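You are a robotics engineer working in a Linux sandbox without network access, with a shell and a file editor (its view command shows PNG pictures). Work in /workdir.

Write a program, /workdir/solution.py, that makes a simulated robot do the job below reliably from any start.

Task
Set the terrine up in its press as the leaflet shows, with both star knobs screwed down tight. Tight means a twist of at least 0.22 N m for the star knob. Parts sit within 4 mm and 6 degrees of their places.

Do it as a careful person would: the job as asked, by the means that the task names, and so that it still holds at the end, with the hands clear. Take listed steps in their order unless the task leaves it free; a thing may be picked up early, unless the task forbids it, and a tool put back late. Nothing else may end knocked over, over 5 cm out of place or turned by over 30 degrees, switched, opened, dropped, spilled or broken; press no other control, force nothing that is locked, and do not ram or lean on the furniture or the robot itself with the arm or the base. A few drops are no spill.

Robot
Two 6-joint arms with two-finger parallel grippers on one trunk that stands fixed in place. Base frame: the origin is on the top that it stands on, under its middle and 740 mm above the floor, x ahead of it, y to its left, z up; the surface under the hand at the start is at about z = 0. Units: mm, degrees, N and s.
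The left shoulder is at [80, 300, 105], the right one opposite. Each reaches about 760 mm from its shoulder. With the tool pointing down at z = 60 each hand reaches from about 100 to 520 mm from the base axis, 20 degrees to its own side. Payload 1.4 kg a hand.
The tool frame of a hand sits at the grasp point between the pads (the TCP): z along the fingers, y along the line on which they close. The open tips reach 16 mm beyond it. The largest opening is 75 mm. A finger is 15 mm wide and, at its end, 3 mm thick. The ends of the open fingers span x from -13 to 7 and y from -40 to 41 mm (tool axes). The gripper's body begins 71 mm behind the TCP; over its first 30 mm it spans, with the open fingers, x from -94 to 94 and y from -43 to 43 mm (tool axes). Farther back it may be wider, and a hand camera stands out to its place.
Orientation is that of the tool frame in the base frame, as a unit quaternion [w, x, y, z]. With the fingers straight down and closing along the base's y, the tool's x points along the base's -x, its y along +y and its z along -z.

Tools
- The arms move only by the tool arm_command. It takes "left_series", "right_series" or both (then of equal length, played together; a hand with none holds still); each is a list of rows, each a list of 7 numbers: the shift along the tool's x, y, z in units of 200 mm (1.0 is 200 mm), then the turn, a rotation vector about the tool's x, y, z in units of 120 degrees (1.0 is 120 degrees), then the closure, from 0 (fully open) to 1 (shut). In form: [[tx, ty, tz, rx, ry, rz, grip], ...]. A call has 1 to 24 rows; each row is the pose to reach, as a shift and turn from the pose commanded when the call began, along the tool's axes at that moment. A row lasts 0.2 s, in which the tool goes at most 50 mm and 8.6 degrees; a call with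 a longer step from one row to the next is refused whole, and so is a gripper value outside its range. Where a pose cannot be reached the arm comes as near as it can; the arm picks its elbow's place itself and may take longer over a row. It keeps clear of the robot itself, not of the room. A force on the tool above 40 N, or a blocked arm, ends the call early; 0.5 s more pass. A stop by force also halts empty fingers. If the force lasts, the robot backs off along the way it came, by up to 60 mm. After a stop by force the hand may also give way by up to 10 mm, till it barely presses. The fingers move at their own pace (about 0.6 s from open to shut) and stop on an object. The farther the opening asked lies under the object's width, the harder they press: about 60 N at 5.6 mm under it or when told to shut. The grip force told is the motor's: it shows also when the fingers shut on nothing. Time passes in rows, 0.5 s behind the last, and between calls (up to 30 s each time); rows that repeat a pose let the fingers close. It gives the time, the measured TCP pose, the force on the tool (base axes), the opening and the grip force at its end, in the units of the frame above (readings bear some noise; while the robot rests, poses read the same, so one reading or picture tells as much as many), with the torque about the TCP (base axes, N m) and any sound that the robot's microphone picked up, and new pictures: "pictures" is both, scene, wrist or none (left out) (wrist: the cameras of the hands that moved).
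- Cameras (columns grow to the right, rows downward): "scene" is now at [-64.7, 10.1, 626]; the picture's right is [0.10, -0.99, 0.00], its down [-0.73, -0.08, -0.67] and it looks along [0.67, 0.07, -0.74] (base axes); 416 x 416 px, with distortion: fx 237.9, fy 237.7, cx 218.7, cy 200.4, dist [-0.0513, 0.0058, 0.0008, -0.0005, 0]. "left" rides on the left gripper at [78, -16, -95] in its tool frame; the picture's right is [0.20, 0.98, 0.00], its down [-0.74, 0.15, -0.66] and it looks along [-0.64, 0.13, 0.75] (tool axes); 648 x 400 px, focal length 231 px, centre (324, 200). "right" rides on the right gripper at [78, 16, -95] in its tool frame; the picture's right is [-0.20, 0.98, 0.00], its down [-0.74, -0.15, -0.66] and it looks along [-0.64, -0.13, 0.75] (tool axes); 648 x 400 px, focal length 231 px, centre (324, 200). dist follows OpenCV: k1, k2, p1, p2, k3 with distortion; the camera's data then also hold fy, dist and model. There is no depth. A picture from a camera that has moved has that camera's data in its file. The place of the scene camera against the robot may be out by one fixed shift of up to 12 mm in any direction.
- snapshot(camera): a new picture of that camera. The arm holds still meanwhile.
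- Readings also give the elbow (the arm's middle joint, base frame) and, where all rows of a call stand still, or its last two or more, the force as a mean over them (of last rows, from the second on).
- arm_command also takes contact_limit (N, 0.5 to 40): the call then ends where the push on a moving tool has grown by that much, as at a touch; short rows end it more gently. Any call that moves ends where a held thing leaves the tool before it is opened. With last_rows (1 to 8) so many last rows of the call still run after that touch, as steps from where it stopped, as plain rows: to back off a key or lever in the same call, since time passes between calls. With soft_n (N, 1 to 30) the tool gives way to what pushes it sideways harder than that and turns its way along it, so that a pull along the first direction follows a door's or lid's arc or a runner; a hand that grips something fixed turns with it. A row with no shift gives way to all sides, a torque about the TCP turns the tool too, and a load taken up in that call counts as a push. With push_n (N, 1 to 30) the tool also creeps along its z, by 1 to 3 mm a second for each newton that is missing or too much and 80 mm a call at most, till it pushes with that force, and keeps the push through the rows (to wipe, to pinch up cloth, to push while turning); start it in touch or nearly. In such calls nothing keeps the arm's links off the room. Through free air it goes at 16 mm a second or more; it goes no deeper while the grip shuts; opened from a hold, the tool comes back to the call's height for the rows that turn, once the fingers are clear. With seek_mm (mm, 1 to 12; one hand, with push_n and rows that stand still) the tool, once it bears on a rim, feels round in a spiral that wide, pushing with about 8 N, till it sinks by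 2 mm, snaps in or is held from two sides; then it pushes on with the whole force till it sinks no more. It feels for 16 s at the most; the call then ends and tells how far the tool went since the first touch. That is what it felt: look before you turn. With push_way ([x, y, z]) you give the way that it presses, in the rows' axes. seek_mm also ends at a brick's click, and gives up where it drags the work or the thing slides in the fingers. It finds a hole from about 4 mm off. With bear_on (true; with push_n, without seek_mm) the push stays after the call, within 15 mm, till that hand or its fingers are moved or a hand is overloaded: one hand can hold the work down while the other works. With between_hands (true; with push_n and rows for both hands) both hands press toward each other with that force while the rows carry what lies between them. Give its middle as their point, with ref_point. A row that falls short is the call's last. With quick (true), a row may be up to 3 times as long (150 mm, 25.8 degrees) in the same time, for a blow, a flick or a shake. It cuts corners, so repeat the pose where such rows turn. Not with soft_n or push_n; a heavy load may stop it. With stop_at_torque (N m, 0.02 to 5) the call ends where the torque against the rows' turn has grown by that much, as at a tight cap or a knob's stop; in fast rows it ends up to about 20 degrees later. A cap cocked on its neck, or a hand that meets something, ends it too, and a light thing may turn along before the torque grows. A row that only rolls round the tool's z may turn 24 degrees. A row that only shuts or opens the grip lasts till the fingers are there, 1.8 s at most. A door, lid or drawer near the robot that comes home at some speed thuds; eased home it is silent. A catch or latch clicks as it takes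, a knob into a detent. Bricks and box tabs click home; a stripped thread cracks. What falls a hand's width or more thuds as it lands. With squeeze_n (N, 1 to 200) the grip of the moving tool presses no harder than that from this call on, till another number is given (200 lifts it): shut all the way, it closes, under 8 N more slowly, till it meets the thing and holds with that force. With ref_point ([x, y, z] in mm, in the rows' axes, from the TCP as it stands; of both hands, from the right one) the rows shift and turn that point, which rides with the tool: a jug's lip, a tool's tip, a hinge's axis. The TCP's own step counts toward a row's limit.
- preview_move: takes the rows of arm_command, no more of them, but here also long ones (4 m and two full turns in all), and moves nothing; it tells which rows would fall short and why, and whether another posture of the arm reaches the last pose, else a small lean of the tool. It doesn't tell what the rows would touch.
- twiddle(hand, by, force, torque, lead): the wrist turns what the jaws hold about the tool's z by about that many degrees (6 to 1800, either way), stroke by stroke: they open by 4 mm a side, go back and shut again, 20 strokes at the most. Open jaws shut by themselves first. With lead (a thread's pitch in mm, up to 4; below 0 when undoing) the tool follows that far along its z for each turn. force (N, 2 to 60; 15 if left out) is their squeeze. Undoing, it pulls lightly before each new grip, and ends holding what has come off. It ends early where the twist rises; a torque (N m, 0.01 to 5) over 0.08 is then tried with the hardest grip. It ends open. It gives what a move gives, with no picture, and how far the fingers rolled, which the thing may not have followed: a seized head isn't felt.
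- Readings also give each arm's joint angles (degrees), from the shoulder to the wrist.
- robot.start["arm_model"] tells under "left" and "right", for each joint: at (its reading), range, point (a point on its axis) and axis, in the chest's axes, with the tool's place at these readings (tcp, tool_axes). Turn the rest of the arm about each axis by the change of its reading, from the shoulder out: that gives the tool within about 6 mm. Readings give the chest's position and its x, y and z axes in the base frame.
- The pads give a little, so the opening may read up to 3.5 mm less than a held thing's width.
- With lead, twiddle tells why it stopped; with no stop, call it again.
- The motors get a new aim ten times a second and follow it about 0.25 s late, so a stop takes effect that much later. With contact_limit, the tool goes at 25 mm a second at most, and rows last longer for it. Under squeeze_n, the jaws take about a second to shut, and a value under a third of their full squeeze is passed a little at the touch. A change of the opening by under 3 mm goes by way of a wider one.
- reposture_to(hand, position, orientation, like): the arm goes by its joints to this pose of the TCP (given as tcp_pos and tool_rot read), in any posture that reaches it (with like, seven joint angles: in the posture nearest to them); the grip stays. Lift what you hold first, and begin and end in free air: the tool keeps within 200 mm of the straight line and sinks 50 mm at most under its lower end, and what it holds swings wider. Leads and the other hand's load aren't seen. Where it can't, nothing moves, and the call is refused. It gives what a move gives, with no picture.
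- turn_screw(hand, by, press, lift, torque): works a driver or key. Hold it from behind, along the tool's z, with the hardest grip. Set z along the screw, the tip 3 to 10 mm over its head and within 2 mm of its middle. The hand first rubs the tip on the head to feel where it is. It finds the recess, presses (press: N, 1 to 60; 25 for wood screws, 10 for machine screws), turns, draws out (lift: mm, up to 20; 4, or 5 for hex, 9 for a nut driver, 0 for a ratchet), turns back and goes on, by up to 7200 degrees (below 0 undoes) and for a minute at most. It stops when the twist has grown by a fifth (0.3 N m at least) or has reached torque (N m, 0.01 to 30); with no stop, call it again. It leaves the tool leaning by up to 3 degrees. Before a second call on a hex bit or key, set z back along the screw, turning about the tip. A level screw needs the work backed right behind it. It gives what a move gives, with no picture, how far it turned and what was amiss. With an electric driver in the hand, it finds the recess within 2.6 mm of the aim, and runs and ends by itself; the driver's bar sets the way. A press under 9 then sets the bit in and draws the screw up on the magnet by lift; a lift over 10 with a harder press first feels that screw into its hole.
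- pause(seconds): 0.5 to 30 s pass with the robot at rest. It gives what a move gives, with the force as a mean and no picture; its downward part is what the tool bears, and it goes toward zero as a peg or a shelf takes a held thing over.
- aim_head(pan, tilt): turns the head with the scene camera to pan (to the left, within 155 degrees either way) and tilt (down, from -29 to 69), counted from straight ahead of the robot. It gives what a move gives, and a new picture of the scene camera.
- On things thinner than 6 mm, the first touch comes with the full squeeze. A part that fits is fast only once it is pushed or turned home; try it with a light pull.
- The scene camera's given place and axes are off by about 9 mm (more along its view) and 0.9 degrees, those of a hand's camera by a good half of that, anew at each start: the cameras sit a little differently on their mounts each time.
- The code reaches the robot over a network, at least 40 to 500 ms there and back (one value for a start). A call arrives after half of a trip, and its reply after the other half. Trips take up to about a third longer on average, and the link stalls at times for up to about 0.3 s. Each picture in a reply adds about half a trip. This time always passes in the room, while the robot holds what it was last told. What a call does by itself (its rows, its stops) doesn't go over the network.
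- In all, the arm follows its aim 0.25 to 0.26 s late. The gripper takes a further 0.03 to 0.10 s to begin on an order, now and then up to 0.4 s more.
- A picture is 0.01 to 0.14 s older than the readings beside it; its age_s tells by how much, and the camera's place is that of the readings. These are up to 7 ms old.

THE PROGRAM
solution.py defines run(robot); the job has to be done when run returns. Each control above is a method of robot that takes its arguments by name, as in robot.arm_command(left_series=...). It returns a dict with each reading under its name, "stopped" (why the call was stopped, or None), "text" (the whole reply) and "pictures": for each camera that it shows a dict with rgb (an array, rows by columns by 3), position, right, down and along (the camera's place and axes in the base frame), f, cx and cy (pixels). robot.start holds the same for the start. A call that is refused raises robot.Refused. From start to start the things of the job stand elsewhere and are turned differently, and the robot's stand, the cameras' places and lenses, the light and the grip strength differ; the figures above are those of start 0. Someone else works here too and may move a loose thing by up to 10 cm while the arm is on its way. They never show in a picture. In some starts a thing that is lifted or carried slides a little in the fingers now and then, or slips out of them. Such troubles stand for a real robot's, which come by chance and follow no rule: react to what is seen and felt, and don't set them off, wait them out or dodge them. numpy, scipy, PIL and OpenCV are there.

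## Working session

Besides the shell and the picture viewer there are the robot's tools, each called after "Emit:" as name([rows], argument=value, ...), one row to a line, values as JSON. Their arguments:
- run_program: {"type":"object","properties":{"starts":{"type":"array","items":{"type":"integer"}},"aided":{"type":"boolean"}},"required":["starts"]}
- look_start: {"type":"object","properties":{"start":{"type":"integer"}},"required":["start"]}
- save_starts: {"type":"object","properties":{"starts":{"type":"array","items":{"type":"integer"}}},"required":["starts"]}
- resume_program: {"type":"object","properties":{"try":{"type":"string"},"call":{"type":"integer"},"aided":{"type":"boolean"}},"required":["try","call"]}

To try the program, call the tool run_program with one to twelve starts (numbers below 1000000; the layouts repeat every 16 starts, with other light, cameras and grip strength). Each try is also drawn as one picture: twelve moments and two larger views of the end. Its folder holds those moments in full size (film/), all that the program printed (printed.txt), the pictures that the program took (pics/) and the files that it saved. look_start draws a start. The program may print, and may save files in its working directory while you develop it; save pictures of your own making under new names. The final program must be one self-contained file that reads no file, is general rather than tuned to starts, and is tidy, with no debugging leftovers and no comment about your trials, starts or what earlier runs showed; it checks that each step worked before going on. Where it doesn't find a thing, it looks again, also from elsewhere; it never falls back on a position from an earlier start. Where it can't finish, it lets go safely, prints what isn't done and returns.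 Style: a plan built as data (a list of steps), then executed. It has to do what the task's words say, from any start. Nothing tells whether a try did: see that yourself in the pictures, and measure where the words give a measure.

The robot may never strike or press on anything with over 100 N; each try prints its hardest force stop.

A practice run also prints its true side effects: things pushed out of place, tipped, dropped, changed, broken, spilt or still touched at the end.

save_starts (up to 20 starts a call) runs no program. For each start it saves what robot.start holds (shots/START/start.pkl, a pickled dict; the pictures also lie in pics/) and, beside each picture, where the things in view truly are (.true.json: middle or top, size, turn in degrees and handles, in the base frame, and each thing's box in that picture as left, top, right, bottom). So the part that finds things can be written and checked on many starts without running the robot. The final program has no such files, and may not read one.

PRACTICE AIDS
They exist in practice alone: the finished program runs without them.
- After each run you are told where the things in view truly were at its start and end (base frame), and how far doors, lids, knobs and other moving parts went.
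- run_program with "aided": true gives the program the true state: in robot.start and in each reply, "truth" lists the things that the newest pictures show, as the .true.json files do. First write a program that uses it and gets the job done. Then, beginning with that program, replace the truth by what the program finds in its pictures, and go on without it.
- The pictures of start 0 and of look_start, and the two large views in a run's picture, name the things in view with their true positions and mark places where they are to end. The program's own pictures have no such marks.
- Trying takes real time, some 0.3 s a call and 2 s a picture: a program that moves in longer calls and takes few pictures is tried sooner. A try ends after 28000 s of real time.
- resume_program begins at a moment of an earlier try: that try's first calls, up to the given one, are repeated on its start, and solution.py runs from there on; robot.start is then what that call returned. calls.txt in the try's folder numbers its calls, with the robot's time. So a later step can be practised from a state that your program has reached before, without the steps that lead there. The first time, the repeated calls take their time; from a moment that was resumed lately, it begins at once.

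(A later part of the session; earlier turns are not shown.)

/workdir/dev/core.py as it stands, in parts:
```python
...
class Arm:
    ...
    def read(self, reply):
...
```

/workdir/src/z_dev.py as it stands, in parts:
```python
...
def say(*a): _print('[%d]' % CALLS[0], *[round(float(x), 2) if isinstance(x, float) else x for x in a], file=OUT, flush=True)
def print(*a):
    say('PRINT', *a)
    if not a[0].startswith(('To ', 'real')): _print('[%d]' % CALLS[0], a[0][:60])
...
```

Emit:
run_program(starts=[192,193,194,195,196,197,198,199,201,203,205,207], aided=true)

```text
start 192: the program ran to its end; ended at 1422 s after 517 calls; force stops 0; side effects: none; picture: runs/025_start192/film.png
truly, at the start (base frame, mm): terrine press middle [380.0, 17.0, 67.0], turned -2.0 degrees; drip tray middle [287.0, 258.0, 10.0], turned 164.0 degrees; terrine mould middle [557.0, 241.0, 30.0], turned -169.0 degrees; pressing plate middle [565.0, -399.0, 18.0], turned 59.0 degrees; bridge bar middle [553.0, -83.0, 6.0], turned -92.0 degrees; pusher block middle [465.0, -233.0, 20.0], turned -140.0 degrees; pusher block middle [399.0, -230.0, 20.0], turned 143.0 degrees; star knob middle [405.0, -93.0, 12.0], turned -155.0 degrees; star knob middle [290.0, -199.0, 12.0], turned -136.0 degrees; tart shell middle [357.0, -487.0, 12.0], turned 124.0 degrees; salmon cone middle [463.0, -518.0, 49.0], turned 90.0 degrees; tart shell middle [277.0, -487.0, 12.0], turned 90.0 degrees; avocado cone middle [527.0, -518.0, 49.0], turned 90.0 degrees; pastry tray middle [317.0, -527.0, 6.0], turned -90.0 degrees; cone stand middle [495.0, -550.0, 15.0], turned -90.0 degrees; tart shell middle [357.0, -567.0, 12.0], turned 141.0 degrees
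truly, at the end (base frame, mm): terrine press middle [380.0, 18.0, 67.0], turned -2.0 degrees; drip tray middle [381.0, 18.0, 21.0], turned 178.0 degrees; terrine mould middle [379.0, 19.0, 45.0], turned 178.0 degrees; pressing plate middle [380.0, 19.0, 78.0], turned 178.0 degrees; bridge bar middle [380.0, 18.0, 116.0], turned 178.0 degrees; star knob middle [498.0, 14.0, 134.0], turned 144.0 degrees; star knob middle [262.0, 22.0, 134.0], turned -117.0 degrees
[517] The terrine is in its press and both knobs are tight.

start 193: the program ran to its end; ended at 1566 s after 528 calls; force stops 0; side effects: none; picture: runs/025_start193/film.png
truly, at the start (base frame, mm): terrine press middle [459.0, -220.0, 67.0], turned -70.0 degrees; drip tray middle [173.0, -28.0, 10.0], turned -48.0 degrees; terrine mould middle [559.0, 82.0, 30.0], turned 171.0 degrees; pressing plate middle [571.0, -526.0, 18.0], turned -172.0 degrees; bridge bar middle [315.0, -229.0, 6.0], turned -86.0 degrees; pusher block middle [205.0, -267.0, 20.0], turned -112.0 degrees; pusher block middle [390.0, -556.0, 20.0], turned 131.0 degrees; star knob middle [368.0, -435.0, 12.0], turned 162.0 degrees; star knob middle [285.0, -566.0, 12.0], turned -60.0 degrees; tart shell middle [277.0, -687.0, 12.0], turned 90.0 degrees; pump spout middle [405.0, 452.0, 36.0], turned -90.0 degrees; pastry tray middle [317.0, -727.0, 6.0], turned -90.0 degrees; tart shell middle [277.0, -767.0, 12.0], turned 107.0 degrees; tart shell middle [357.0, -687.0, 12.0], turned 124.0 degrees; drying block middle [405.0, 530.0, 10.0], turned -90.0 degrees; salmon cone middle [463.0, -718.0, 49.0], turned 90.0 degrees
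truly, at the end (base frame, mm): terrine press middle [459.0, -220.0, 67.0], turned -70.0 degrees; drip tray middle [458.0, -219.0, 21.0], turned -69.0 degrees; terrine mould middle [458.0, -218.0, 45.0], turned 111.0 degrees; pressing plate middle [458.0, -218.0, 78.0], turned 111.0 degrees; bridge bar middle [459.0, -219.0, 116.0], turned 110.0 degrees; pusher block middle [476.0, -263.0, 90.0], turned 14.0 degrees; pusher block middle [441.0, -173.0, 90.0], turned -179.0 degrees; star knob middle [418.0, -109.0, 134.0], turned -113.0 degrees; star knob middle [500.0, -331.0, 134.0], turned -155.0 degrees
[528] The terrine is in its press and both knobs are tight.

start 194: the program ran to its end; ended at 1664 s after 562 calls; force stops 0; side effects: none; picture: runs/025_start194/film.png
truly, at the start (base frame, mm): terrine press middle [365.0, 39.0, 67.0], turned -95.0 degrees; drip tray middle [256.0, 421.0, 10.0], turned 109.0 degrees; terrine mould middle [410.0, 237.0, 30.0], turned -3.0 degrees; pressing plate middle [551.0, -223.0, 18.0], turned 6.0 degrees; bridge bar middle [172.0, 99.0, 6.0], turned 59.0 degrees; pusher block middle [451.0, -135.0, 20.0], turned 77.0 degrees; pusher block middle [314.0, -217.0, 20.0], turned -86.0 degrees; star knob middle [499.0, 23.0, 12.0], turned -34.0 degrees; star knob middle [273.0, -160.0, 12.0], turned -144.0 degrees; tart shell middle [357.0, -387.0, 12.0], turned 124.0 degrees; salmon cone middle [463.0, -418.0, 49.0], turned 90.0 degrees; tart shell middle [277.0, -387.0, 12.0], turned 90.0 degrees; pastry tray middle [317.0, -427.0, 6.0], turned -90.0 degrees; salmon cone middle [463.0, -482.0, 49.0], turned 90.0 degrees; tart shell middle [357.0, -467.0, 12.0], turned 141.0 degrees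; cone stand middle [495.0, -450.0, 15.0], turned -90.0 degrees
truly, at the end (base frame, mm): terrine press middle [364.0, 39.0, 67.0], turned -95.0 degrees; drip tray middle [364.0, 38.0, 21.0], turned -96.0 degrees; terrine mould middle [364.0, 38.0, 45.0], turned -95.0 degrees; pressing plate middle [364.0, 38.0, 78.0], turned 84.0 degrees; bridge bar middle [365.0, 40.0, 116.0], turned 85.0 degrees; pusher block middle [360.0, -10.0, 90.0], turned 87.0 degrees; pusher block middle [368.0, 86.0, 90.0], turned 13.0 degrees; star knob middle [375.0, 156.0, 134.0], turned -116.0 degrees; star knob middle [354.0, -79.0, 134.0], turned 70.0 degrees
[562] The terrine is in its press and both knobs are tight.

start 195: the program ran to its end; ended at 1891 s after 617 calls; force stops 0; side effects: none; picture: runs/025_start195/film.png
truly, at the start (base frame, mm): terrine press middle [490.0, 87.0, 67.0], turned 92.0 degrees; drip tray middle [277.0, 238.0, 10.0], turned 16.0 degrees; terrine mould middle [570.0, 393.0, 30.0], turned 38.0 degrees; pressing plate middle [534.0, -308.0, 18.0], turned -35.0 degrees; bridge bar middle [342.0, 8.0, 6.0], turned 88.0 degrees; pusher block middle [353.0, -265.0, 20.0], turned -168.0 degrees; pusher block middle [265.0, 5.0, 20.0], turned 16.0 degrees; star knob middle [218.0, -110.0, 12.0], turned 35.0 degrees; star knob middle [270.0, -205.0, 12.0], turned 23.0 degrees; tart shell middle [357.0, -387.0, 12.0], turned 124.0 degrees; salmon cone middle [463.0, -418.0, 49.0], turned 90.0 degrees; tart shell middle [277.0, -387.0, 12.0], turned 90.0 degrees; pastry tray middle [317.0, -427.0, 6.0], turned -90.0 degrees; salmon cone middle [463.0, -482.0, 49.0], turned 90.0 degrees; tart shell middle [357.0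, -467.0, 12.0], turned 141.0 degrees; cone stand middle [495.0, -450.0, 15.0], turned -90.0 degrees
truly, at the end (base frame, mm): terrine press middle [490.0, 87.0, 67.0], turned 92.0 degrees; drip tray middle [490.0, 86.0, 21.0], turned -88.0 degrees; terrine mould middle [490.0, 87.0, 45.0], turned -88.0 degrees; pressing plate middle [489.0, 88.0, 78.0], turned 92.0 degrees; bridge bar middle [490.0, 86.0, 116.0], turned -88.0 degrees; pusher block middle [490.0, 40.0, 90.0], turned -75.0 degrees; pusher block middle [486.0, 136.0, 90.0], turned 47.0 degrees; star knob middle [485.0, 205.0, 134.0], turned 120.0 degrees; star knob middle [494.0, -31.0, 134.0], turned -179.0 degrees
[617] The terrine is in its press and both knobs are tight.

start 196: the program ran to its end; ended at 1718 s after 542 calls; force stops 0; side effects: none; picture: runs/025_start196/film.png
truly, at the start (base frame, mm): terrine press middle [393.0, -66.0, 67.0], turned -91.0 degrees; drip tray middle [380.0, 241.0, 10.0], turned 95.0 degrees; terrine mould middle [648.0, 221.0, 30.0], turned -77.0 degrees; pressing plate middle [562.0, -437.0, 18.0], turned 131.0 degrees; bridge bar middle [186.0, -124.0, 6.0], turned 49.0 degrees; pusher block middle [345.0, -372.0, 20.0], turned -35.0 degrees; pusher block middle [251.0, -301.0, 20.0], turned 34.0 degrees; star knob middle [375.0, -271.0, 12.0], turned -27.0 degrees; star knob middle [468.0, -321.0, 12.0], turned -49.0 degrees; tart shell middle [357.0, -537.0, 12.0], turned 124.0 degrees; salmon cone middle [463.0, -568.0, 49.0], turned 90.0 degrees; tart shell middle [277.0, -537.0, 12.0], turned 90.0 degrees; avocado cone middle [527.0, -568.0, 49.0], turned 90.0 degrees; pastry tray middle [317.0, -577.0, 6.0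], turned -90.0 degrees; pump spout middle [405.0, 602.0, 36.0], turned -90.0 degrees; cone stand middle [495.0, -600.0, 15.0], turned -90.0 degrees
truly, at the end (base frame, mm): terrine press middle [392.0, -66.0, 67.0], turned -91.0 degrees; drip tray middle [393.0, -67.0, 21.0], turned 89.0 degrees; terrine mould middle [392.0, -65.0, 45.0], turned -91.0 degrees; pressing plate middle [393.0, -65.0, 78.0], turned -91.0 degrees; bridge bar middle [393.0, -66.0, 116.0], turned 89.0 degrees; pusher block middle [390.0, -113.0, 90.0], turned 9.0 degrees; pusher block middle [393.0, -17.0, 90.0], turned 18.0 degrees; star knob middle [394.0, 52.0, 134.0], turned -131.0 degrees; star knob middle [390.0, -184.0, 134.0], turned -97.0 degrees
[542] The terrine is in its press and both knobs are tight.

start 197: the program ran to its end; ended at 1545 s after 564 calls; force stops 0; side effects: none; picture: runs/025_start197/film.png
truly, at the start (base frame, mm): terrine press middle [297.0, -34.0, 67.0], turned -171.0 degrees; drip tray middle [472.0, 339.0, 10.0], turned -90.0 degrees; terrine mould middle [600.0, 422.0, 30.0], turned 68.0 degrees; pressing plate middle [599.0, -249.0, 18.0], turned -55.0 degrees; bridge bar middle [211.0, 220.0, 6.0], turned 84.0 degrees; pusher block middle [408.0, 97.0, 20.0], turned -130.0 degrees; pusher block middle [456.0, 81.0, 20.0], turned -79.0 degrees; star knob middle [507.0, 157.0, 12.0], turned 29.0 degrees; star knob middle [351.0, -176.0, 12.0], turned -3.0 degrees; salmon cone middle [463.0, -368.0, 49.0], turned 90.0 degrees; tart shell middle [357.0, -337.0, 12.0], turned 124.0 degrees; avocado cone middle [527.0, -368.0, 49.0], turned 90.0 degrees; salmon cone middle [463.0, -432.0, 49.0], turned 90.0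 degrees; pastry tray middle [317.0, -377.0, 6.0], turned -90.0 degrees; tart shell middle [277.0, -337.0, 12.0], turned 90.0 degrees; tart shell middle [357.0, -417.0, 12.0], turned 141.0 degrees
truly, at the end (base frame, mm): terrine press middle [297.0, -34.0, 67.0], turned -171.0 degrees; drip tray middle [297.0, -34.0, 21.0], turned 9.0 degrees; terrine mould middle [297.0, -33.0, 45.0], turned 9.0 degrees; pressing plate middle [296.0, -34.0, 78.0], turned 10.0 degrees; bridge bar middle [296.0, -34.0, 116.0], turned 9.0 degrees; pusher block middle [248.0, -43.0, 90.0], turned -75.0 degrees; pusher block middle [343.0, -26.0, 90.0], turned -84.0 degrees; star knob middle [180.0, -52.0, 134.0], turned -171.0 degrees; star knob middle [414.0, -16.0, 134.0], turned 11.0 degrees
[564] The terrine is in its press and both knobs are tight.

start 198: the program ran to its end; ended at 1538 s after 543 calls; force stops 0; side effects: none; picture: runs/025_start198/film.png
truly, at the start (base frame, mm): terrine press middle [352.0, 148.0, 67.0], turned -106.0 degrees; drip tray middle [195.0, 441.0, 10.0], turned 96.0 degrees; terrine mould middle [577.0, 431.0, 30.0], turned -157.0 degrees; pressing plate middle [463.0, -209.0, 18.0], turned 125.0 degrees; bridge bar middle [205.0, 126.0, 6.0], turned -95.0 degrees; pusher block middle [77.0, -23.0, 20.0], turned -50.0 degrees; pusher block middle [367.0, -55.0, 20.0], turned 45.0 degrees; star knob middle [116.0, 113.0, 12.0], turned 179.0 degrees; star knob middle [343.0, -186.0, 12.0], turned 11.0 degrees; salmon cone middle [413.0, -368.0, 49.0], turned 90.0 degrees; avocado cone middle [477.0, -368.0, 49.0], turned 90.0 degrees; tart shell middle [307.0, -337.0, 12.0], turned 124.0 degrees; salmon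 cone middle [413.0, -432.0, 49.0], turned 90.0 degrees; cone stand middle [445.0, -400.0, 15.0], turned -90.0 degrees; avocado cone middle [477.0, -432.0, 49.0], turned 90.0 degrees; tart shell middle [307.0, -417.0, 12.0], turned 141.0 degrees
truly, at the end (base frame, mm): terrine press middle [353.0, 148.0, 67.0], turned -106.0 degrees; drip tray middle [352.0, 148.0, 21.0], turned -106.0 degrees; terrine mould middle [353.0, 148.0, 45.0], turned 74.0 degrees; pressing plate middle [353.0, 148.0, 78.0], turned -106.0 degrees; bridge bar middle [353.0, 147.0, 116.0], turned -106.0 degrees; pusher block middle [365.0, 193.0, 90.0], turned 24.0 degrees; pusher block middle [340.0, 100.0, 90.0], turned 59.0 degrees; star knob middle [320.0, 35.0, 134.0], turned -151.0 degrees; star knob middle [386.0, 261.0, 134.0], turned -120.0 degrees; tart shell middle [227.0, -417.0, 12.0], turned 107.0 degrees; tart shell middle [227.0, -337.0, 12.0], turned 90.0 degrees
[543] The terrine is in its press and both knobs are tight.

start 199: the program ran to its end; ended at 1421 s after 517 calls; force stops 0; side effects: none; picture: runs/025_start199/film.png
truly, at the start (base frame, mm): terrine press middle [458.0, 21.0, 67.0], turned 90.0 degrees; drip tray middle [305.0, 319.0, 10.0], turned 152.0 degrees; terrine mould middle [494.0, 326.0, 30.0], turned -64.0 degrees; pressing plate middle [449.0, -224.0, 18.0], turned -76.0 degrees; bridge bar middle [264.0, 11.0, 6.0], turned 90.0 degrees; pusher block middle [345.0, 3.0, 20.0], turned -41.0 degrees; pusher block middle [290.0, -263.0, 20.0], turned 35.0 degrees; star knob middle [345.0, 82.0, 12.0], turned -4.0 degrees; star knob middle [184.0, -98.0, 12.0], turned -113.0 degrees; tart shell middle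 [357.0, -387.0, 12.0], turned 124.0 degrees; salmon cone middle [463.0, -418.0, 49.0], turned 90.0 degrees; tart shell middle [277.0, -387.0, 12.0], turned 90.0 degrees; pastry tray middle [317.0, -427.0, 6.0], turned -90.0 degrees; salmon cone middle [463.0, -482.0, 49.0], turned 90.0 degrees; tart shell middle [357.0, -467.0, 12.0], turned 141.0 degrees; cone stand middle [495.0, -450.0, 15.0], turned -90.0 degrees
truly, at the end (base frame, mm): terrine press middle [457.0, 20.0, 67.0], turned 90.0 degrees; drip tray middle [456.0, 20.0, 21.0], turned 89.0 degrees; terrine mould middle [457.0, 21.0, 45.0], turned -91.0 degrees; pressing plate middle [456.0, 19.0, 78.0], turned -91.0 degrees; bridge bar middle [457.0, 21.0, 116.0], turned 90.0 degrees; pusher block middle [456.0, 68.0, 90.0], turned -27.0 degrees; pusher block middle [454.0, -29.0, 90.0], turned 125.0 degrees; star knob middle [456.0, -98.0, 134.0], turned -135.0 degrees; star knob middle [457.0, 138.0, 134.0], turned -88.0 degrees
[517] The terrine is in its press and both knobs are tight.

start 201: the program ran to its end; ended at 2018 s after 694 calls; force stops 0; side effects: none; picture: runs/025_start201/film.png
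truly, at the start (base frame, mm): terrine press middle [313.0, 117.0, 67.0], turned -88.0 degrees; drip tray middle [232.0, 411.0, 10.0], turned -1.0 degrees; terrine mould middle [421.0, 465.0, 30.0], turned 97.0 degrees; pressing plate middle [398.0, -177.0, 18.0], turned -91.0 degrees; bridge bar middle [127.0, 98.0, 6.0], turned -67.0 degrees; pusher block middle [336.0, -85.0, 20.0], turned 135.0 degrees; pusher block middle [153.0, -232.0, 20.0], turned 118.0 degrees; star knob middle [74.0, -89.0, 12.0], turned 32.0 degrees; star knob middle [258.0, -140.0, 12.0], turned 58.0 degrees; avocado cone middle [427.0, -368.0, 49.0], turned 90.0 degrees; salmon cone middle [363.0, -368.0, 49.0], turned 90.0 degrees; cone stand middle [395.0, -400.0, 15.0], turned -90.0 degrees; avocado cone middle [427.0, -432.0, 49.0], turned 90.0 degrees; salmon cone middle [363.0, -432.0, 49.0], turned 90.0 degrees; tart shell middle [257.0, -337.0, 12.0], turned 124.0 degrees; tart shell middle [257.0, -417.0, 12.0], turned 141.0 degrees
truly, at the end (base frame, mm): terrine press middle [313.0, 117.0, 67.0], turned -88.0 degrees; drip tray middle [313.0, 116.0, 21.0], turned -88.0 degrees; terrine mould middle [314.0, 115.0, 45.0], turned -88.0 degrees; pressing plate middle [314.0, 114.0, 78.0], turned -88.0 degrees; bridge bar middle [313.0, 117.0, 116.0], turned -88.0 degrees; pusher block middle [312.0, 162.0, 90.0], turned 150.0 degrees; pusher block middle [316.0, 67.0, 90.0], turned -75.0 degrees; star knob middle [317.0, -1.0, 134.0], turned 121.0 degrees; star knob middle [310.0, 235.0, 134.0], turned 135.0 degrees; tart shell middle [177.0, -417.0, 12.0], turned 107.0 degrees; tart shell middle [177.0, -337.0, 12.0], turned 90.0 degrees
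[694] The terrine is in its press and both knobs are tight.

start 203: the program ran to its end; ended at 1849 s after 589 calls; force stops 0; side effects: none; picture: runs/025_start203/film.png
truly, at the start (base frame, mm): terrine press middle [322.0, -58.0, 67.0], turned -90.0 degrees; drip tray middle [326.0, 310.0, 10.0], turned -73.0 degrees; terrine mould middle [557.0, 285.0, 30.0], turned -93.0 degrees; pressing plate middle [442.0, -367.0, 18.0], turned -78.0 degrees; bridge bar middle [162.0, 43.0, 6.0], turned 92.0 degrees; pusher block middle [339.0, -258.0, 20.0], turned -24.0 degrees; pusher block middle [459.0, -76.0, 20.0], turned 101.0 degrees; star knob middle [465.0, -134.0, 12.0], turned 119.0 degrees; star knob middle [357.0, -359.0, 12.0], turned -98.0 degrees; salmon cone middle [413.0, -518.0, 49.0], turned 90.0 degrees; tart shell middle [307.0, -487.0, 12.0], turned 124.0 degrees; avocado cone middle [477.0, -518.0, 49.0], turned 90.0 degrees; cone stand middle [445.0, -550.0, 15.0], turned -90.0 degrees; pastry tray middle [267.0, -527.0, 6.0], turned -90.0 degrees; salmon cone middle [413.0, -582.0, 49.0], turned 90.0 degrees; avocado cone middle [477.0, -582.0, 49.0], turned 90.0 degrees
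truly, at the end (base frame, mm): terrine press middle [319.0, -58.0, 67.0], turned -91.0 degrees; drip tray middle [320.0, -59.0, 21.0], turned -91.0 degrees; terrine mould middle [319.0, -60.0, 45.0], turned -91.0 degrees; pressing plate middle [319.0, -60.0, 78.0], turned 89.0 degrees; bridge bar middle [319.0, -59.0, 116.0], turned 89.0 degrees; pusher block middle [319.0, -11.0, 90.0], turned 24.0 degrees; pusher block middle [318.0, -107.0, 90.0], turned 86.0 degrees; star knob middle [318.0, -176.0, 134.0], turned 135.0 degrees; star knob middle [320.0, 60.0, 134.0], turned -57.0 degrees; tart shell middle [227.0, -487.0, 12.0], turned 90.0 degrees; tart shell middle [227.0, -567.0, 12.0], turned 107.0 degrees
[589] The terrine is in its press and both knobs are tight.

start 205: the program ran to its end; ended at 1783 s after 606 calls; force stops 0; side effects: none; picture: runs/025_start205/film.png
truly, at the start (base frame, mm): terrine press middle [383.0, -185.0, 67.0], turned -99.0 degrees; drip tray middle [210.0, 97.0, 10.0], turned 139.0 degrees; terrine mould middle [563.0, 175.0, 30.0], turned -87.0 degrees; pressing plate middle [468.0, -436.0, 18.0], turned 173.0 degrees; bridge bar middle [254.0, -149.0, 6.0], turned -88.0 degrees; pusher block middle [502.0, -331.0, 20.0], turned -109.0 degrees; pusher block middle [491.0, -165.0, 20.0], turned 14.0 degrees; star knob middle [157.0, -109.0, 12.0], turned -172.0 degrees; star knob middle [278.0, -438.0, 12.0], turned 72.0 degrees; pump spout middle [405.0, 552.0, 36.0], turned -90.0 degrees; terrine press leaflet middle [680.0, -147.0, 133.0], turned -91.0 degrees; tart shell middle [357.0, -587.0, 12.0], turned 124.0 degrees; tart shell middle [277.0, -587.0, 12.0], turned 90.0 degrees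; salmon cone middle [463.0, -618.0, 49.0], turned 90.0 degrees; drying block middle [405.0, 630.0, 10.0], turned -90.0 degrees; avocado cone middle [527.0, -618.0, 49.0], turned 90.0 degrees
truly, at the end (base frame, mm): terrine press middle [383.0, -185.0, 67.0], turned -99.0 degrees; drip tray middle [382.0, -184.0, 21.0], turned 82.0 degrees; terrine mould middle [384.0, -184.0, 45.0], turned 81.0 degrees; pressing plate middle [382.0, -185.0, 78.0], turned -99.0 degrees; bridge bar middle [383.0, -186.0, 116.0], turned -99.0 degrees; pusher block middle [375.0, -233.0, 90.0], turned -41.0 degrees; pusher block middle [390.0, -138.0, 90.0], turned 81.0 degrees; star knob middle [400.0, -69.0, 134.0], turned -104.0 degrees; star knob middle [365.0, -302.0, 134.0], turned -148.0 degrees
[606] The terrine is in its press and both knobs are tight.

start 207: the program crashed; ended at 2519 s after 901 calls; force stops 0; side effects: none; picture: runs/025_start207/film.png
truly, at the start (base frame, mm): terrine press middle [390.0, -157.0, 67.0], turned -89.0 degrees; drip tray middle [406.0, 124.0, 10.0], turned -86.0 degrees; terrine mould middle [556.0, 178.0, 30.0], turned -75.0 degrees; pressing plate middle [518.0, -260.0, 18.0], turned 76.0 degrees; bridge bar middle [184.0, 27.0, 6.0], turned -60.0 degrees; pusher block middle [405.0, -408.0, 20.0], turned -39.0 degrees; pusher block middle [256.0, -246.0, 20.0], turned -133.0 degrees; star knob middle [227.0, -149.0, 12.0], turned 33.0 degrees; pump spout middle [405.0, 552.0, 36.0], turned -90.0 degrees; terrine press leaflet middle [683.0, -168.0, 133.0], turned -89.0 degrees; tart shell middle [357.0, -587.0, 12.0], turned 124.0 degrees; tart shell middle [277.0, -587.0, 12.0], turned 90.0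 degrees; salmon cone middle [463.0, -618.0, 49.0], turned 90.0 degrees; drying block middle [405.0, 630.0, 10.0], turned -90.0 degrees; avocado cone middle [527.0, -618.0, 49.0], turned 90.0 degrees; pastry tray middle [317.0, -627.0, 6.0], turned -90.0 degrees
truly, at the end (base frame, mm): terrine press middle [390.0, -157.0, 67.0], turned -89.0 degrees; drip tray middle [389.0, -157.0, 21.0], turned -89.0 degrees; terrine mould middle [390.0, -157.0, 45.0], turned 91.0 degrees; pressing plate middle [390.0, -158.0, 78.0], turned 91.0 degrees; bridge bar middle [390.0, -157.0, 116.0], turned -90.0 degrees; pusher block middle [389.0, -110.0, 90.0], turned 37.0 degrees; pusher block middle [390.0, -205.0, 90.0], turned -7.0 degrees; star knob middle [115.0, -363.0, 20.0], turned -96.0 degrees; star knob middle [389.0, -39.0, 134.0], turned 119.0 degrees; tart shell middle [357.0, -587.0, 12.0], turned 124.0 degrees; salmon cone middle [463.0, -618.0, 49.0], turned 90.0 degrees; terrine press leaflet middle [683.0, -168.0, 133.0], turned -89.0 degrees; pastry tray middle [317.0, -627.0, 6.0], turned -90.0 degrees; avocado cone middle [527.0, -618.0, 49.0], turned 90.0 degrees
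too long
```

```bash
cd /workdir; for s in 192 193 194 195 196 197 198 199 201 203 205; do echo "== $s"; grep "PRINT To\|STRESS\|EXAMINE\|REST" runs/025_start$s/say.txt | grep -v "stress drop" | sed -e 's/ \[0\.[0-9, .]*\]$//' -e 's/PRINT To //' -e 's/; the commanded.*//' -e 's/EXAMINE \[[^]]*\]/EX/' -e 's/true (\[[^]]*\], /true /' -e 's/REST \[[^]]*\]/REST/' -e 's/STRESS drop \([a-z]*\).*/DROP \1/' | cut -c1-130 | tr '\n' '|'; echo; done
```

```text
== 192
[184] DROP knob|[200] EX tilt 0 true 0)|[206] EX tilt 0 true 0)|[312] EX tilt 2 true 0)|[329] DROP knob|[387] EX tilt 49 true 49)|[396] REST tilt 15.0 tool 45.15|[410] EX tilt 0 true 0)|
== 193
[213] DROP knob|[229] EX tilt 0 true 0)|[236] EX tilt 171 true 162)|[246] REST tilt 100.0 tool 45.2|[261] EX tilt 2 true 0)|[365] EX tilt 0 true 0)|[377] DROP knob|[394] EX tilt 180 true 180)|[406] REST tilt 100.0 tool 43.32|[421] EX tilt 0 true 0)|
== 194
[191] DROP knob|[207] EX tilt 180 true 180)|[219] REST tilt 100.0 tool 43.51|[233] EX tilt 1 true 0)|[239] EX tilt 0 true 0)|[363] EX tilt 0 true 0)|[379] DROP knob|[404] EX tilt 0 true 49)|[404] fasten the knob: the knob is not where it was thought to be.|[433] EX tilt 51 true 49)|[443] REST tilt 0.0 tool 11.27|[459] EX tilt 0 true 0)|
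== 195
[27] DROP tray|[250] DROP knob|[267] EX tilt 0 true 0)|[273] EX tilt 180 true 180)|[282] fasten the knob: the right arm stopped: out of reach.|[284] REST tilt 100.0 tool 43.28|[315] EX tilt 0 true 0)|[335] EX tilt 0 true 0)|[456] EX tilt 0 true 0)|[468] DROP knob|[485] EX tilt 90 true 90)|[496] REST tilt 0.0 tool 46.97|[513] EX tilt 0 true 0)|
== 196
[41] DROP tray|[227] DROP knob|[243] EX tilt 0 true 0)|[250] EX tilt 180 true 180)|[261] REST tilt 100.0 tool 43.87|[275] EX tilt 0 true 0)|[388] EX tilt 0 true 0)|[399] DROP knob|[415] EX tilt 180 true 180)|[427] REST tilt 100.0 tool 43.48|[441] EX tilt 0 true 0)|
== 197
[42] DROP tray|[235] DROP knob|[251] EX tilt 0 true 0)|[262] EX tilt 180 true 180)|[274] REST tilt 100.0 tool 43.53|[289] EX tilt 0 true 0)|[402] EX tilt 2 true 0)|[415] DROP knob|[431] EX tilt 180 true 180)|[440] REST tilt 100.0 tool 43.9|[454] EX tilt 0 true 0)|
== 198
[190] DROP knob|[209] EX tilt 0 true 0)|[221] EX tilt 180 true 180)|[232] REST tilt 100.0 tool 43.43|[246] EX tilt 0 true 0)|[357] EX tilt 0 true 0)|[372] DROP knob|[389] EX tilt 90 true 90)|[398] REST tilt 49.0 tool 17.39|[412] EX tilt 49 true 49)|[421] REST tilt 0.0 tool 41.69|[435] EX tilt 0 true 0)|
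== 199
[195] DROP knob|[212] EX tilt 0 true 0)|[219] EX tilt 180 true 180)|[230] REST tilt 100.0 tool 43.5|[245] EX tilt 1 true 0)|[378] EX tilt 1 true 0)|[392] DROP knob|[409] EX tilt 0 true 0)|
== 201
[31] DROP tray|[150] place the block: the block is not where it was thought to be.|[187] place the block: the right arm stopped: out of reach.|[195] place the block: the right arm stopped: out of reach.|[212] place the block: the right arm stopped: out of reach.|[220] place the block: the right arm stopped: out of reach.|[228] place the block: the right arm stopped: out of reach.|[244] place the block: the block is not where it was thought to be.|[322] DROP knob|[379] EX tilt 0 true 0)|[538] EX tilt 49 true 49)|[548] REST tilt 0.0 tool 17.84|[564] EX tilt 0 true 0)|[574] DROP knob|[592] EX tilt 0 true 0)|
== 203
[176] fasten the knob: the knob is not where it was thought to be.|[192] EX tilt 2 true 0)|[198] EX tilt 0 true 0)|[209] DROP knob|[236] EX tilt 0 true 0)|[243] EX tilt 180 true 180)|[254] REST tilt 100.0 tool 42.46|[269] EX tilt 0 true 0)|[371] EX tilt 0 true 0)|[383] DROP knob|[428] EX tilt 180 true 180)|[445] REST tilt 180.0 tool 11.46|[458] EX tilt 180 true 180)|[470] REST tilt 100.0 tool 43.52|[485] EX tilt 0 true 0)|
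== 205
[68] place the mould: the left arm stopped: stopped in row 11 (left hand): the held thing left the tool|[79] place the mould: the mould is not where it was thought to be.|[261] DROP knob|[277] EX tilt 0 true 0)|[284] EX tilt 180 true 180)|[295] REST tilt 100.0 tool 43.73|[310] EX tilt 91 true 90)|[320] REST tilt 49.0 tool 29.25|[333] EX tilt 49 true 49)|[342] REST tilt 0.0 tool 41.92|[356] EX tilt 0 true 0)|[465] EX tilt 0 true 0)|[476] DROP knob|[495] EX tilt 0 true 0)|
```

```bash
cd /workdir; grep "PRINT\|STRESS\|EXAMINE\|REST\|ADOPT knob\|CHOOSE knob" runs/025_start207/say.txt | cut -c1-230 | head -90
```

```text
[7] ADOPT knob 1.27 (array([ 225.6, -152. ,   -0. ]), 176, 0) 1.72[ 226 -152    0] 1.67[ 225 -152    0] 1.64[ 225 -152    0] 1.59[ 187 -387    0] 1.43[ 187 -387    0]
[7] ADOPT knob 1.27 (array([ 187.1, -387.1,   -0. ]), -156, 0) 1.59[ 187 -387    0] 1.43[ 187 -387    0] 0.83[-15 -17   0] 0.83[-16  16   0] 0.82[ 25 -25   0]
[147] PRINT To place the block: the block is not where it was thought to be.
[154] ADOPT knob 1.27 (array([ 226.4, -153.2,    0. ]), 176, 0) 1.70[ 226 -153    0] 1.67[ 187 -389    0] 1.67[ 226 -153    0] 1.66[ 226 -153    0] 1.58[ 187 -389    0]
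[154] ADOPT knob 1.27 (array([ 187.3, -388.7,    0. ]), -155, 0) 1.67[ 187 -389    0] 1.58[ 187 -389    0] 1.50[ 187 -389    0] 1.48[ 187 -389    0] 0.85[ 26 -23   0]
[201] CHOOSE knob 15.87 ('right', (2, 0, 7, 90), array([  8.5, -16.6,  53.5])) 0.1s
[201] CHOOSE knob 16.81 ('right', (2, 0, 7, 270), array([ -8.5, -16.6, -53.5])) 0.1s
[211] STRESS drop knob [ 213.6 -163.   137.9] tilt 7.87
[212] PRINT To fasten the knob: stress drop.
[220] ADOPT knob 1.27 (array([ 187.2, -388.7,    0. ]), -155, 0) 1.67[ 187 -389    0] 1.67[ 314 -253    0] 1.65[ 314 -253    0] 1.62[ 314 -253    0] 1.60[ 187 -389    0]
[220] ADOPT knob 1.27 (array([ 314.2, -253.2,   -0. ]), -148, 0) 1.67[ 314 -253    0] 1.65[ 314 -253    0] 1.62[ 314 -253    0] 0.86[-16  16   0] 0.85[ 25 -25   0]
[228] EXAMINE [ 188.3 -388.6   12.1] tilt 0 true ([192.0, -384.0, 12.0], 0) [0.86, 0.88, 0.86, 0.88, 0.43, 0.4, 0.48, 0.48, 0.38, 0.36, 0.43, 0.4, 0.29, 0.29, 0.35, 0.29, 0.28, 0.31, 0.29, 0.34]
[235] EXAMINE [ 316.3 -252.2   12.1] tilt 0 true ([316.0, -247.0, 12.0], 0) [0.76, 0.78, 0.68, 0.71, 0.36, 0.38, 0.37, 0.4, 0.48, 0.47, 0.43, 0.4, 0.41, 0.37, 0.4, 0.4, 0.41, 0.35, 0.38, 0.39]
[235] CHOOSE knob 18.22 ('right', (2, 0, 7, 90), array([  8.5, -16.6,  53.5])) 0.1s
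[235] CHOOSE knob 30.01 ('right', (2, 0, 7, 90), array([ -5.7, -35.7, -17.4])) 0.1s
[264] CHOOSE knob 8.98 ('right', (2, 0, 7, 90), array([ -2.8, -17.9, -17.9])) 0.0s
[343] EXAMINE [ 315.7 -252.6   12.1] tilt 0 true ([316.0, -247.0, 12.0], 0) [0.79, 0.82, 0.7, 0.73, 0.36, 0.44, 0.4, 0.55, 0.53, 0.44, 0.37, 0.4, 0.53, 0.37, 0.44, 0.43, 0.42, 0.36, 0.42, 0.52]
[343] CHOOSE knob 29.18 ('right', (2, 0, 7, 90), array([ -5.7, -35.7, -17.4])) 0.1s
[355] STRESS drop knob [ 264.1 -236.7  149.9] tilt 12.35
[356] PRINT To fasten the knob: stress drop.
[364] ADOPT knob 1.27 False 0.85[ 25 -24   0] 0.84[ 427 -764    0] 0.83[-14 -17   0] 0.83[-16  17   0] 0.82[ 25 -25   0]
[367] ADOPT knob 1.27 False 0.93[-11  13   0] 0.85[ 26 -24   0] 0.84[ 391 -283  135] 0.84[ 394 -282  132] 0.83[-12 -17   0]
[371] ADOPT knob 1.27 False 0.96[ 391 -280  130] 0.94[ 402 -735    0] 0.91[ 391 -281  135]
[373] ADOPT knob 1.27 False 0.79[ 389 -277  128] 0.79[ 387 -276  129]
[375] ADOPT knob 1.27 False
[377] ADOPT knob 1.27 False 1.03[ 106 -369    0] 0.82[ 133 -323    0] 0.81[  82 -417    0]
[379] ADOPT knob 1.27 False 0.91[ 613 -700    0] 0.87[ 405 -671    0] 0.68[ 389 -281  130] 0.67[ 389 -280  132] 0.55[ 414 -758    0]
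[381] ADOPT knob 1.27 False
[383] ADOPT knob 1.27 False 0.99[ 363 -290  124] 0.84[ 389 -282  136]
[385] ADOPT knob 1.27 False 1.05[ 409 -699    0] 1.03[ 383 -281  127] 1.01[ 383 -280  127] 0.80[ 111 -378    0] 0.75[  33 -450    0]
[391] ADOPT knob 1.27 False 0.97[ 407 -274  137] 0.88[ 386 -273  127]
[393] ADOPT knob 1.27 False 1.03[ 396 -303  128]
[395] ADOPT knob 1.27 False
[397] ADOPT knob 1.27 False
[399] ADOPT knob 1.27 False 0.55[ 683 -403    0] 0.54[ 747 -406    0] 0.46[ 705 -405    0]
[401] ADOPT knob 1.27 False 0.93[ 386 -279  128] 0.92[ 385 -281  128] 0.82[ 340 -758    0] 0.75[ 433 -772    0] 0.70[ 386 -758    0]
[403] ADOPT knob 1.27 False 1.03[ 382 -265  120]
[405] ADOPT knob 1.27 False 1.15[670  60   0] 0.73[ 55 260   0] 0.70[-13  10   0]
[405] ADOPT knob 1.1 (array([670.5,  59.8,   0. ]), 2, 0) 1.12[671  60   0] 1.07[ 385 -264  120] 1.05[ 409 -699    0] 1.03[ 106 -368    0] 1.03[ 383 -281  127]
[412] EXAMINE [670.7  59.6  11.9] tilt 0 true ([389.0, -39.0, 134.0], 0) [0.08, 0.06, 0.08, 0.08, 0.11, 0.08, 0.07, 0.06, 0.06, 0.09, 0.09, 0.11, 0.08, 0.08, 0.05, 0.08, 0.07, 0.06, 0.07, 0.07]
[412] PRINT To fasten the knob: the knob is not where it was thought to be.
[420] ADOPT knob 1.27 False 0.87[-16  17   0] 0.85[ 26 -27   0] 0.81[-15 -17   0] 0.81[ 24 -25   0] 0.80[ 396 -281  136]
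[423] ADOPT knob 1.27 False 0.93[-11  13   0] 0.87[ 392 -283  135] 0.86[ 394 -283  132] 0.85[ 394 -274  135] 0.85[ 27 -23   0]
[437] ADOPT knob 1.27 False 1.16[ 348 -690    0] 0.94[ 415 -707    0]
[439] ADOPT knob 1.27 False 0.93[ 393 -272  134] 0.89[ 393 -273  129]
[441] ADOPT knob 1.27 False
[444] ADOPT knob 1.27 False 1.02[ 428 -801    0] 0.96[ -60 -618    0] 0.90[ 130 -322    0] 0.72[ 110 -215    0]
[446] ADOPT knob 1.27 False 0.99[ 282 -493    0] 0.94[ 351 -492    0] 0.86[ 352 -622    0] 0.85[ 351 -558    0] 0.65[ 389 -281  130]
[449] ADOPT knob 1.27 False 0.82[220 678   0]
[451] ADOPT knob 1.27 False
[454] ADOPT knob 1.27 False 0.77[-21 -32   0]
[470] ADOPT knob 1.27 False 0.97[ 383 -290  124] 0.97[ 21 614   0] 0.96[ 381 -290  125] 0.85[ 89 252   0]
[473] ADOPT knob 1.27 False 1.03[ 378 -291  136] 0.84[ 419 -736    0]
[475] ADOPT knob 1.27 False 1.02[ 415 -730    0] 0.82[ 334 -781    0] 0.76[ 428 -767    0]
[478] ADOPT knob 1.27 False 0.80[-56 552   0] 0.78[-35 337   0]
[480] ADOPT knob 1.27 False
[483] ADOPT knob 1.27 False 0.98[ 104 -362    0] 0.94[ 393 -284  121] 0.91[ 395 -284  124]
[485] ADOPT knob 1.27 False 0.78[  83 -283    0] 0.76[ 406 -268  138] 0.73[ 382 -279  128]
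[488] ADOPT knob 1.27 (array([528.2,  67.1,   0. ]), -13, 0) 1.35[528  67   0]
[494] EXAMINE [504.2  44.9  17.7] tilt 94 true ([389.0, -39.0, 134.0], 0) [0.1, 0.2, 0.22, 0.25, 0.19, 0.22, 0.16, 0.16, 0.12, 0.18, 0.16, 0.11, 0.08, 0.06, 0.09, 0.21, 0.23, 0.12, 0.24, 0.07]
[494] CHOOSE knob 43.99 ('right', (2, 0, 7, 90), array([  70.4,   16.9, -138.2])) 0.2s
[497] PRINT To fasten the knob: the knob is not where it was thought to be.
[506] ADOPT knob 1.27 False 0.86[ 26 -27   0] 0.85[-17  17   0] 0.81[ 397 -279  136] 0.81[ 25 -24   0] 0.80[-14 -17   0]
[509] ADOPT knob 1.27 False 0.94[-11  13   0] 0.86[ 392 -282  135] 0.86[ 395 -281  132] 0.83[ 394 -275  135] 0.83[ 26 -25   0]
[513] ADOPT knob 1.27 False 1.04[ 401 -277  130] 1.02[ 381 -277  131] 0.92[ 408 -718    0]
[515] ADOPT knob 1.27 False 0.72[ 390 -274  127] 0.72[ 387 -278  129]
[517] ADOPT knob 1.27 False
[520] ADOPT knob 1.27 False 1.05[ 129 -331    0] 0.97[ 417 -627    0] 0.89[ 427 -801    0] 0.77[ -62 -524    0]
[522] ADOPT knob 1.27 False 0.92[ 286 -514    0] 0.89[ 355 -769    0] 0.80[ 342 -648    0] 0.67[ 352 -579    0]
[524] ADOPT knob 1.27 False
[526] ADOPT knob 1.27 False 1.05[ 396 -680    0] 0.92[ 390 -278  131] 0.91[ 390 -280  130] 0.71[ 329 -650    0]
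[528] ADOPT knob 1.27 False 0.89[ 89 280   0]
[535] ADOPT knob 1.27 False 1.06[ 403 -273  140] 1.03[ 401 -273  136]
[537] ADOPT knob 1.27 False 0.96[ 393 -253  128]
[539] ADOPT knob 1.27 False
[541] ADOPT knob 1.27 False
[543] ADOPT knob 1.27 False 1.02[ 402 -744    0] 0.87[ 410 -289  120]
[546] ADOPT knob 1.27 False
[548] ADOPT knob 1.27 False 0.91[-46 112   0] 0.90[ 78 236   0] 0.83[-56 721   0] 0.78[  5 795   0]
[550] ADOPT knob 1.27 False 0.72[ 387 -278  125] 0.71[ 393 -274  134]
[550] ADOPT knob 1.1 False 1.04[ 382 -280  130] 1.03[ 129 -331    0] 1.03[ 401 -273  136] 1.03[ 381 -277  131] 1.03[ 395 -680    0]
[550] PRINT To fasten the knob: no knob is to be seen.
[558] ADOPT knob 1.27 False 0.85[-16  17   0] 0.84[ 25 -24   0] 0.83[ 431 -764    0] 0.82[ 24 -25   0] 0.81[ 397 -280  137]
[561] ADOPT knob 1.27 False 0.91[-11  13   0] 0.88[ 27 -24   0] 0.86[ 392 -283  135] 0.86[ 395 -281  132] 0.82[-12 -16   0]
[565] ADOPT knob 1.27 False 1.03[ 392 -280  132] 1.02[ 388 -282  135] 0.88[ 410 -723    0]
[567] ADOPT knob 1.27 False 0.98[ 113 -374    0] 0.92[ 416 -716    0] 0.89[ -62 -681    0] 0.85[ 121 -349    0]
[569] ADOPT knob 1.27 False 0.85[ 419 -695    0] 0.83[ 407 -624    0] 0.80[ 411 -651    0]
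[571] ADOPT knob 1.27 False 0.96[ 124 -324    0] 0.82[ -71 -533    0] 0.79[ 421 -801    0] 0.74[ 116 -215    0]
[573] ADOPT knob 1.27 False 0.98[ 288 -503    0] 0.81[ 421 -595    0] 0.66[ 389 -280  130] 0.65[ 390 -280  134] 0.56[ 340 -656    0]
[575] ADOPT knob 1.27 False
```

```bash
cd /workdir; ./py - <<'E'
import re,glob,ast,numpy as np
rows=[]
for f in sorted(glob.glob('/workdir/runs/025_*/say.txt')):
    for m in re.finditer(r'\[(\d+)\] EXAMINE (\[.*?\]) tilt (\d+) true \((\[.*?\]), (\d+)\) (\[.*\])',open(f).read()):
        s=np.array(ast.literal_eval(m[6]));t=int(m[5]);by={0:s[:2].max(),180:s[2:4].max(),49:s[4:12].max(),90:s[12:].max()}
        k=min(by,key=lambda k:abs(k-t));rows.append((by[k]-max(v for j,v in by.items() if j!=k),f.split('/')[-2][-3:],m[1],t,m[3],m[2],by[k]))
for r in sorted(rows)[:16]: print('%.2f'%r[0],*r[1:])
print(len(rows),np.median([r[0] for r in rows]))
E
grep -n "PRINT\|REPLY\|CHOOSE block\|ADOPT block\|RELAY" runs/025_start201/say.txt | sed -n '3,60p' | cut -c1-260; grep "REPLY" runs/025_start195/say.txt | cut -c1-400
```

```text
-0.27 194 239 0 0 [501.9  19.4  12.1] 0.3
-0.06 207 688 0 0 [ 470.4 -117.3   11.8] 0.11
-0.05 207 494 0 94 [504.2  44.9  17.7] 0.2
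-0.03 207 412 0 0 [670.7  59.6  11.9] 0.08
-0.02 207 613 0 0 [510.7 153.8  11.9] 0.07
0.00 194 404 49 0 [ 438.8 -314.2   11.8] 0.12
0.00 196 275 0 0 [ 363.3 -255.8   12.1] 0.77
0.00 207 228 0 0 [ 188.3 -388.6   12.1] 0.88
0.01 207 866 0 0 [550.   85.1  11.9] 0.19
0.02 203 269 0 0 [ 409.1 -420.2   12.1] 0.85
0.05 195 456 0 0 [ 270.  -206.5   12.1] 0.83
0.05 201 379 0 0 [ 274.1 -137.3   12.1] 0.75
0.06 203 428 180 180 [ 406.1 -104.1   11.8] 0.57
0.06 192 200 0 0 [ 293.1 -197.    12.1] 0.78
0.06 198 221 180 180 [225.1 178.9  11.8] 0.92
0.06 205 495 0 0 [ 234.3 -109.6   12.1] 0.89
77 0.14
76:[32] PRINT To place the tray: stress drop.
89:[39] ADOPT block 1.27 (array([ 155.8, -230.2,   -0. ]), 180, 0) 1.81[ 156 -230    0] 1.77[ 156 -230    0] 1.72[ 156 -230    0] 1.63[339 -82   0] 1.62[339 -82   0]
93:[39] ADOPT block 1.27 (array([339. , -81.8,  -0. ]), 180, 0) 1.63[339 -82   0] 1.62[339 -82   0] 1.61[338 -81   0] 1.60[338 -82   0] 1.59[339 -81   0]
220:[144] CHOOSE block 18.48 ('right', (0, 0, 14, 0), array([  34.4,    4.5, -161.7])) 0.3s
221:[144] CHOOSE block 14.48 ('left', (0, 0, 14, 0), array([ -21.2,   -8.8, -133.6])) 0.8s
223:[150] PRINT To place the block: the block is not where it was thought to be.
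227:[158] ADOPT block 1.27 (array([ 155.9, -231.1,   -0. ]), 180, 0) 1.82[ 156 -231    0] 1.79[ 156 -231    0] 1.72[ 156 -231    0] 1.64[ 355 -173    0] 1.62[ 156 -231    0]
231:[158] ADOPT block 1.27 (array([ 354.5, -173.2,   -0. ]), -180, 0) 1.64[ 355 -173    0] 1.62[ 354 -173    0] 1.55[ 355 -173    0] 1.34[ 378 -186   12] 1.28[ 379 -181   12]
247:[158] CHOOSE block 22.26 ('right', (0, 0, 14, 0), array([-19.6,  25.6,  73.2])) 0.4s
248:[158] CHOOSE block 21.55 ('right', (0, 0, 14, 0), array([ 39. , -10.4, 145.5])) 0.5s
268:[182] CHOOSE block 15.71 ('right', (0, 0, 14, 0), array([ -18.8,  -10.9, -118.8])) 0.4s
271:[187]    REPLY: None ["right hand out of reach, approached as far as the arm can: row 1 (row 1: the arm would meet the robot's body; short by 8.0 mm and 0.0 degrees)"]
272:[187] PRINT To place the block: the right arm stopped: out of reach.
273:[190] CHOOSE block 16.74 ('right', (0, 0, 14, 0), array([ -17.3,   -2.3, -164.2])) 0.4s
275:[195]    REPLY: None ["right hand out of reach, approached as far as the arm can: row 2 (row 2: the arm would meet the robot's body; short by 5.0 mm and 0.0 degrees)"]
276:[195] PRINT To place the block: the right arm stopped: out of reach.
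308:[209] CHOOSE block 17.42 ('right', (0, 0, 14, 0), array([ -14.1,   -5.9, -134.4])) 0.4s
310:[212]    REPLY: None ["right hand out of reach, approached as far as the arm can: row 3 (row 3: the arm would meet the robot's body; short by 10.0 mm and 0.0 degrees)"]
311:[212] PRINT To place the block: the right arm stopped: out of reach.
312:[215] CHOOSE block 20.77 ('right', (0, 0, 14, 0), array([  4.7, -11.4,  44.8])) 0.4s
314:[220]    REPLY: None ["right hand out of reach, approached as far as the arm can: row 5 (row 5: the arm would meet the robot's body; short by 5.0 mm and 0.0 degrees)"]
315:[220] PRINT To place the block: the right arm stopped: out of reach.
316:[223] CHOOSE block 20.56 ('right', (0, 0, 14, 0), array([ 9.4, -9.4, 89.6])) 0.4s
318:[228]    REPLY: None ["right hand out of reach, approached as far as the arm can: row 2 (row 2: the arm would meet the robot's body; short by 11.0 mm and 0.0 degrees)"]
319:[228] PRINT To place the block: the right arm stopped: out of reach.
351:[242] CHOOSE block 23.73 ('right', (0, 0, 14, 0), array([-9.4, 16.3, 59.5])) 0.4s
353:[244] PRINT To place the block: the block is not where it was thought to be.
357:[252] ADOPT block 1.27 (array([ 155.8, -231.2,   -0. ]), 180, 0) 1.52[ 156 -231    0] 1.49[ 156 -231    0] 1.43[ 156 -231    0] 1.22[ 172 -251   12] 1.19[ 147 -221   12]
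373:[252] CHOOSE block 23.81 ('right', (0, 0, 14, 0), array([  28.2,    0. , -177.8])) 0.4s
447:[323]    REPLY: None ['heard: thud']
448:[323] PRINT To fasten the knob: stress drop.
631:[575]    REPLY: None ['heard: thud']
632:[575] PRINT To fasten the knob: stress drop.
733:[694] PRINT The terrine is in its press and both knobs are tight.
734:[694] PRINT real 3374 cpu 402
[251]    REPLY: None ['heard: thud']
[282]    REPLY: None ["right hand out of reach, approached as far as the arm can: row 6 (row 6: the arm would meet the robot's body; short by 5.0 mm and 0.0 degrees)"]
[469]    REPLY: None ['heard: thud']
```

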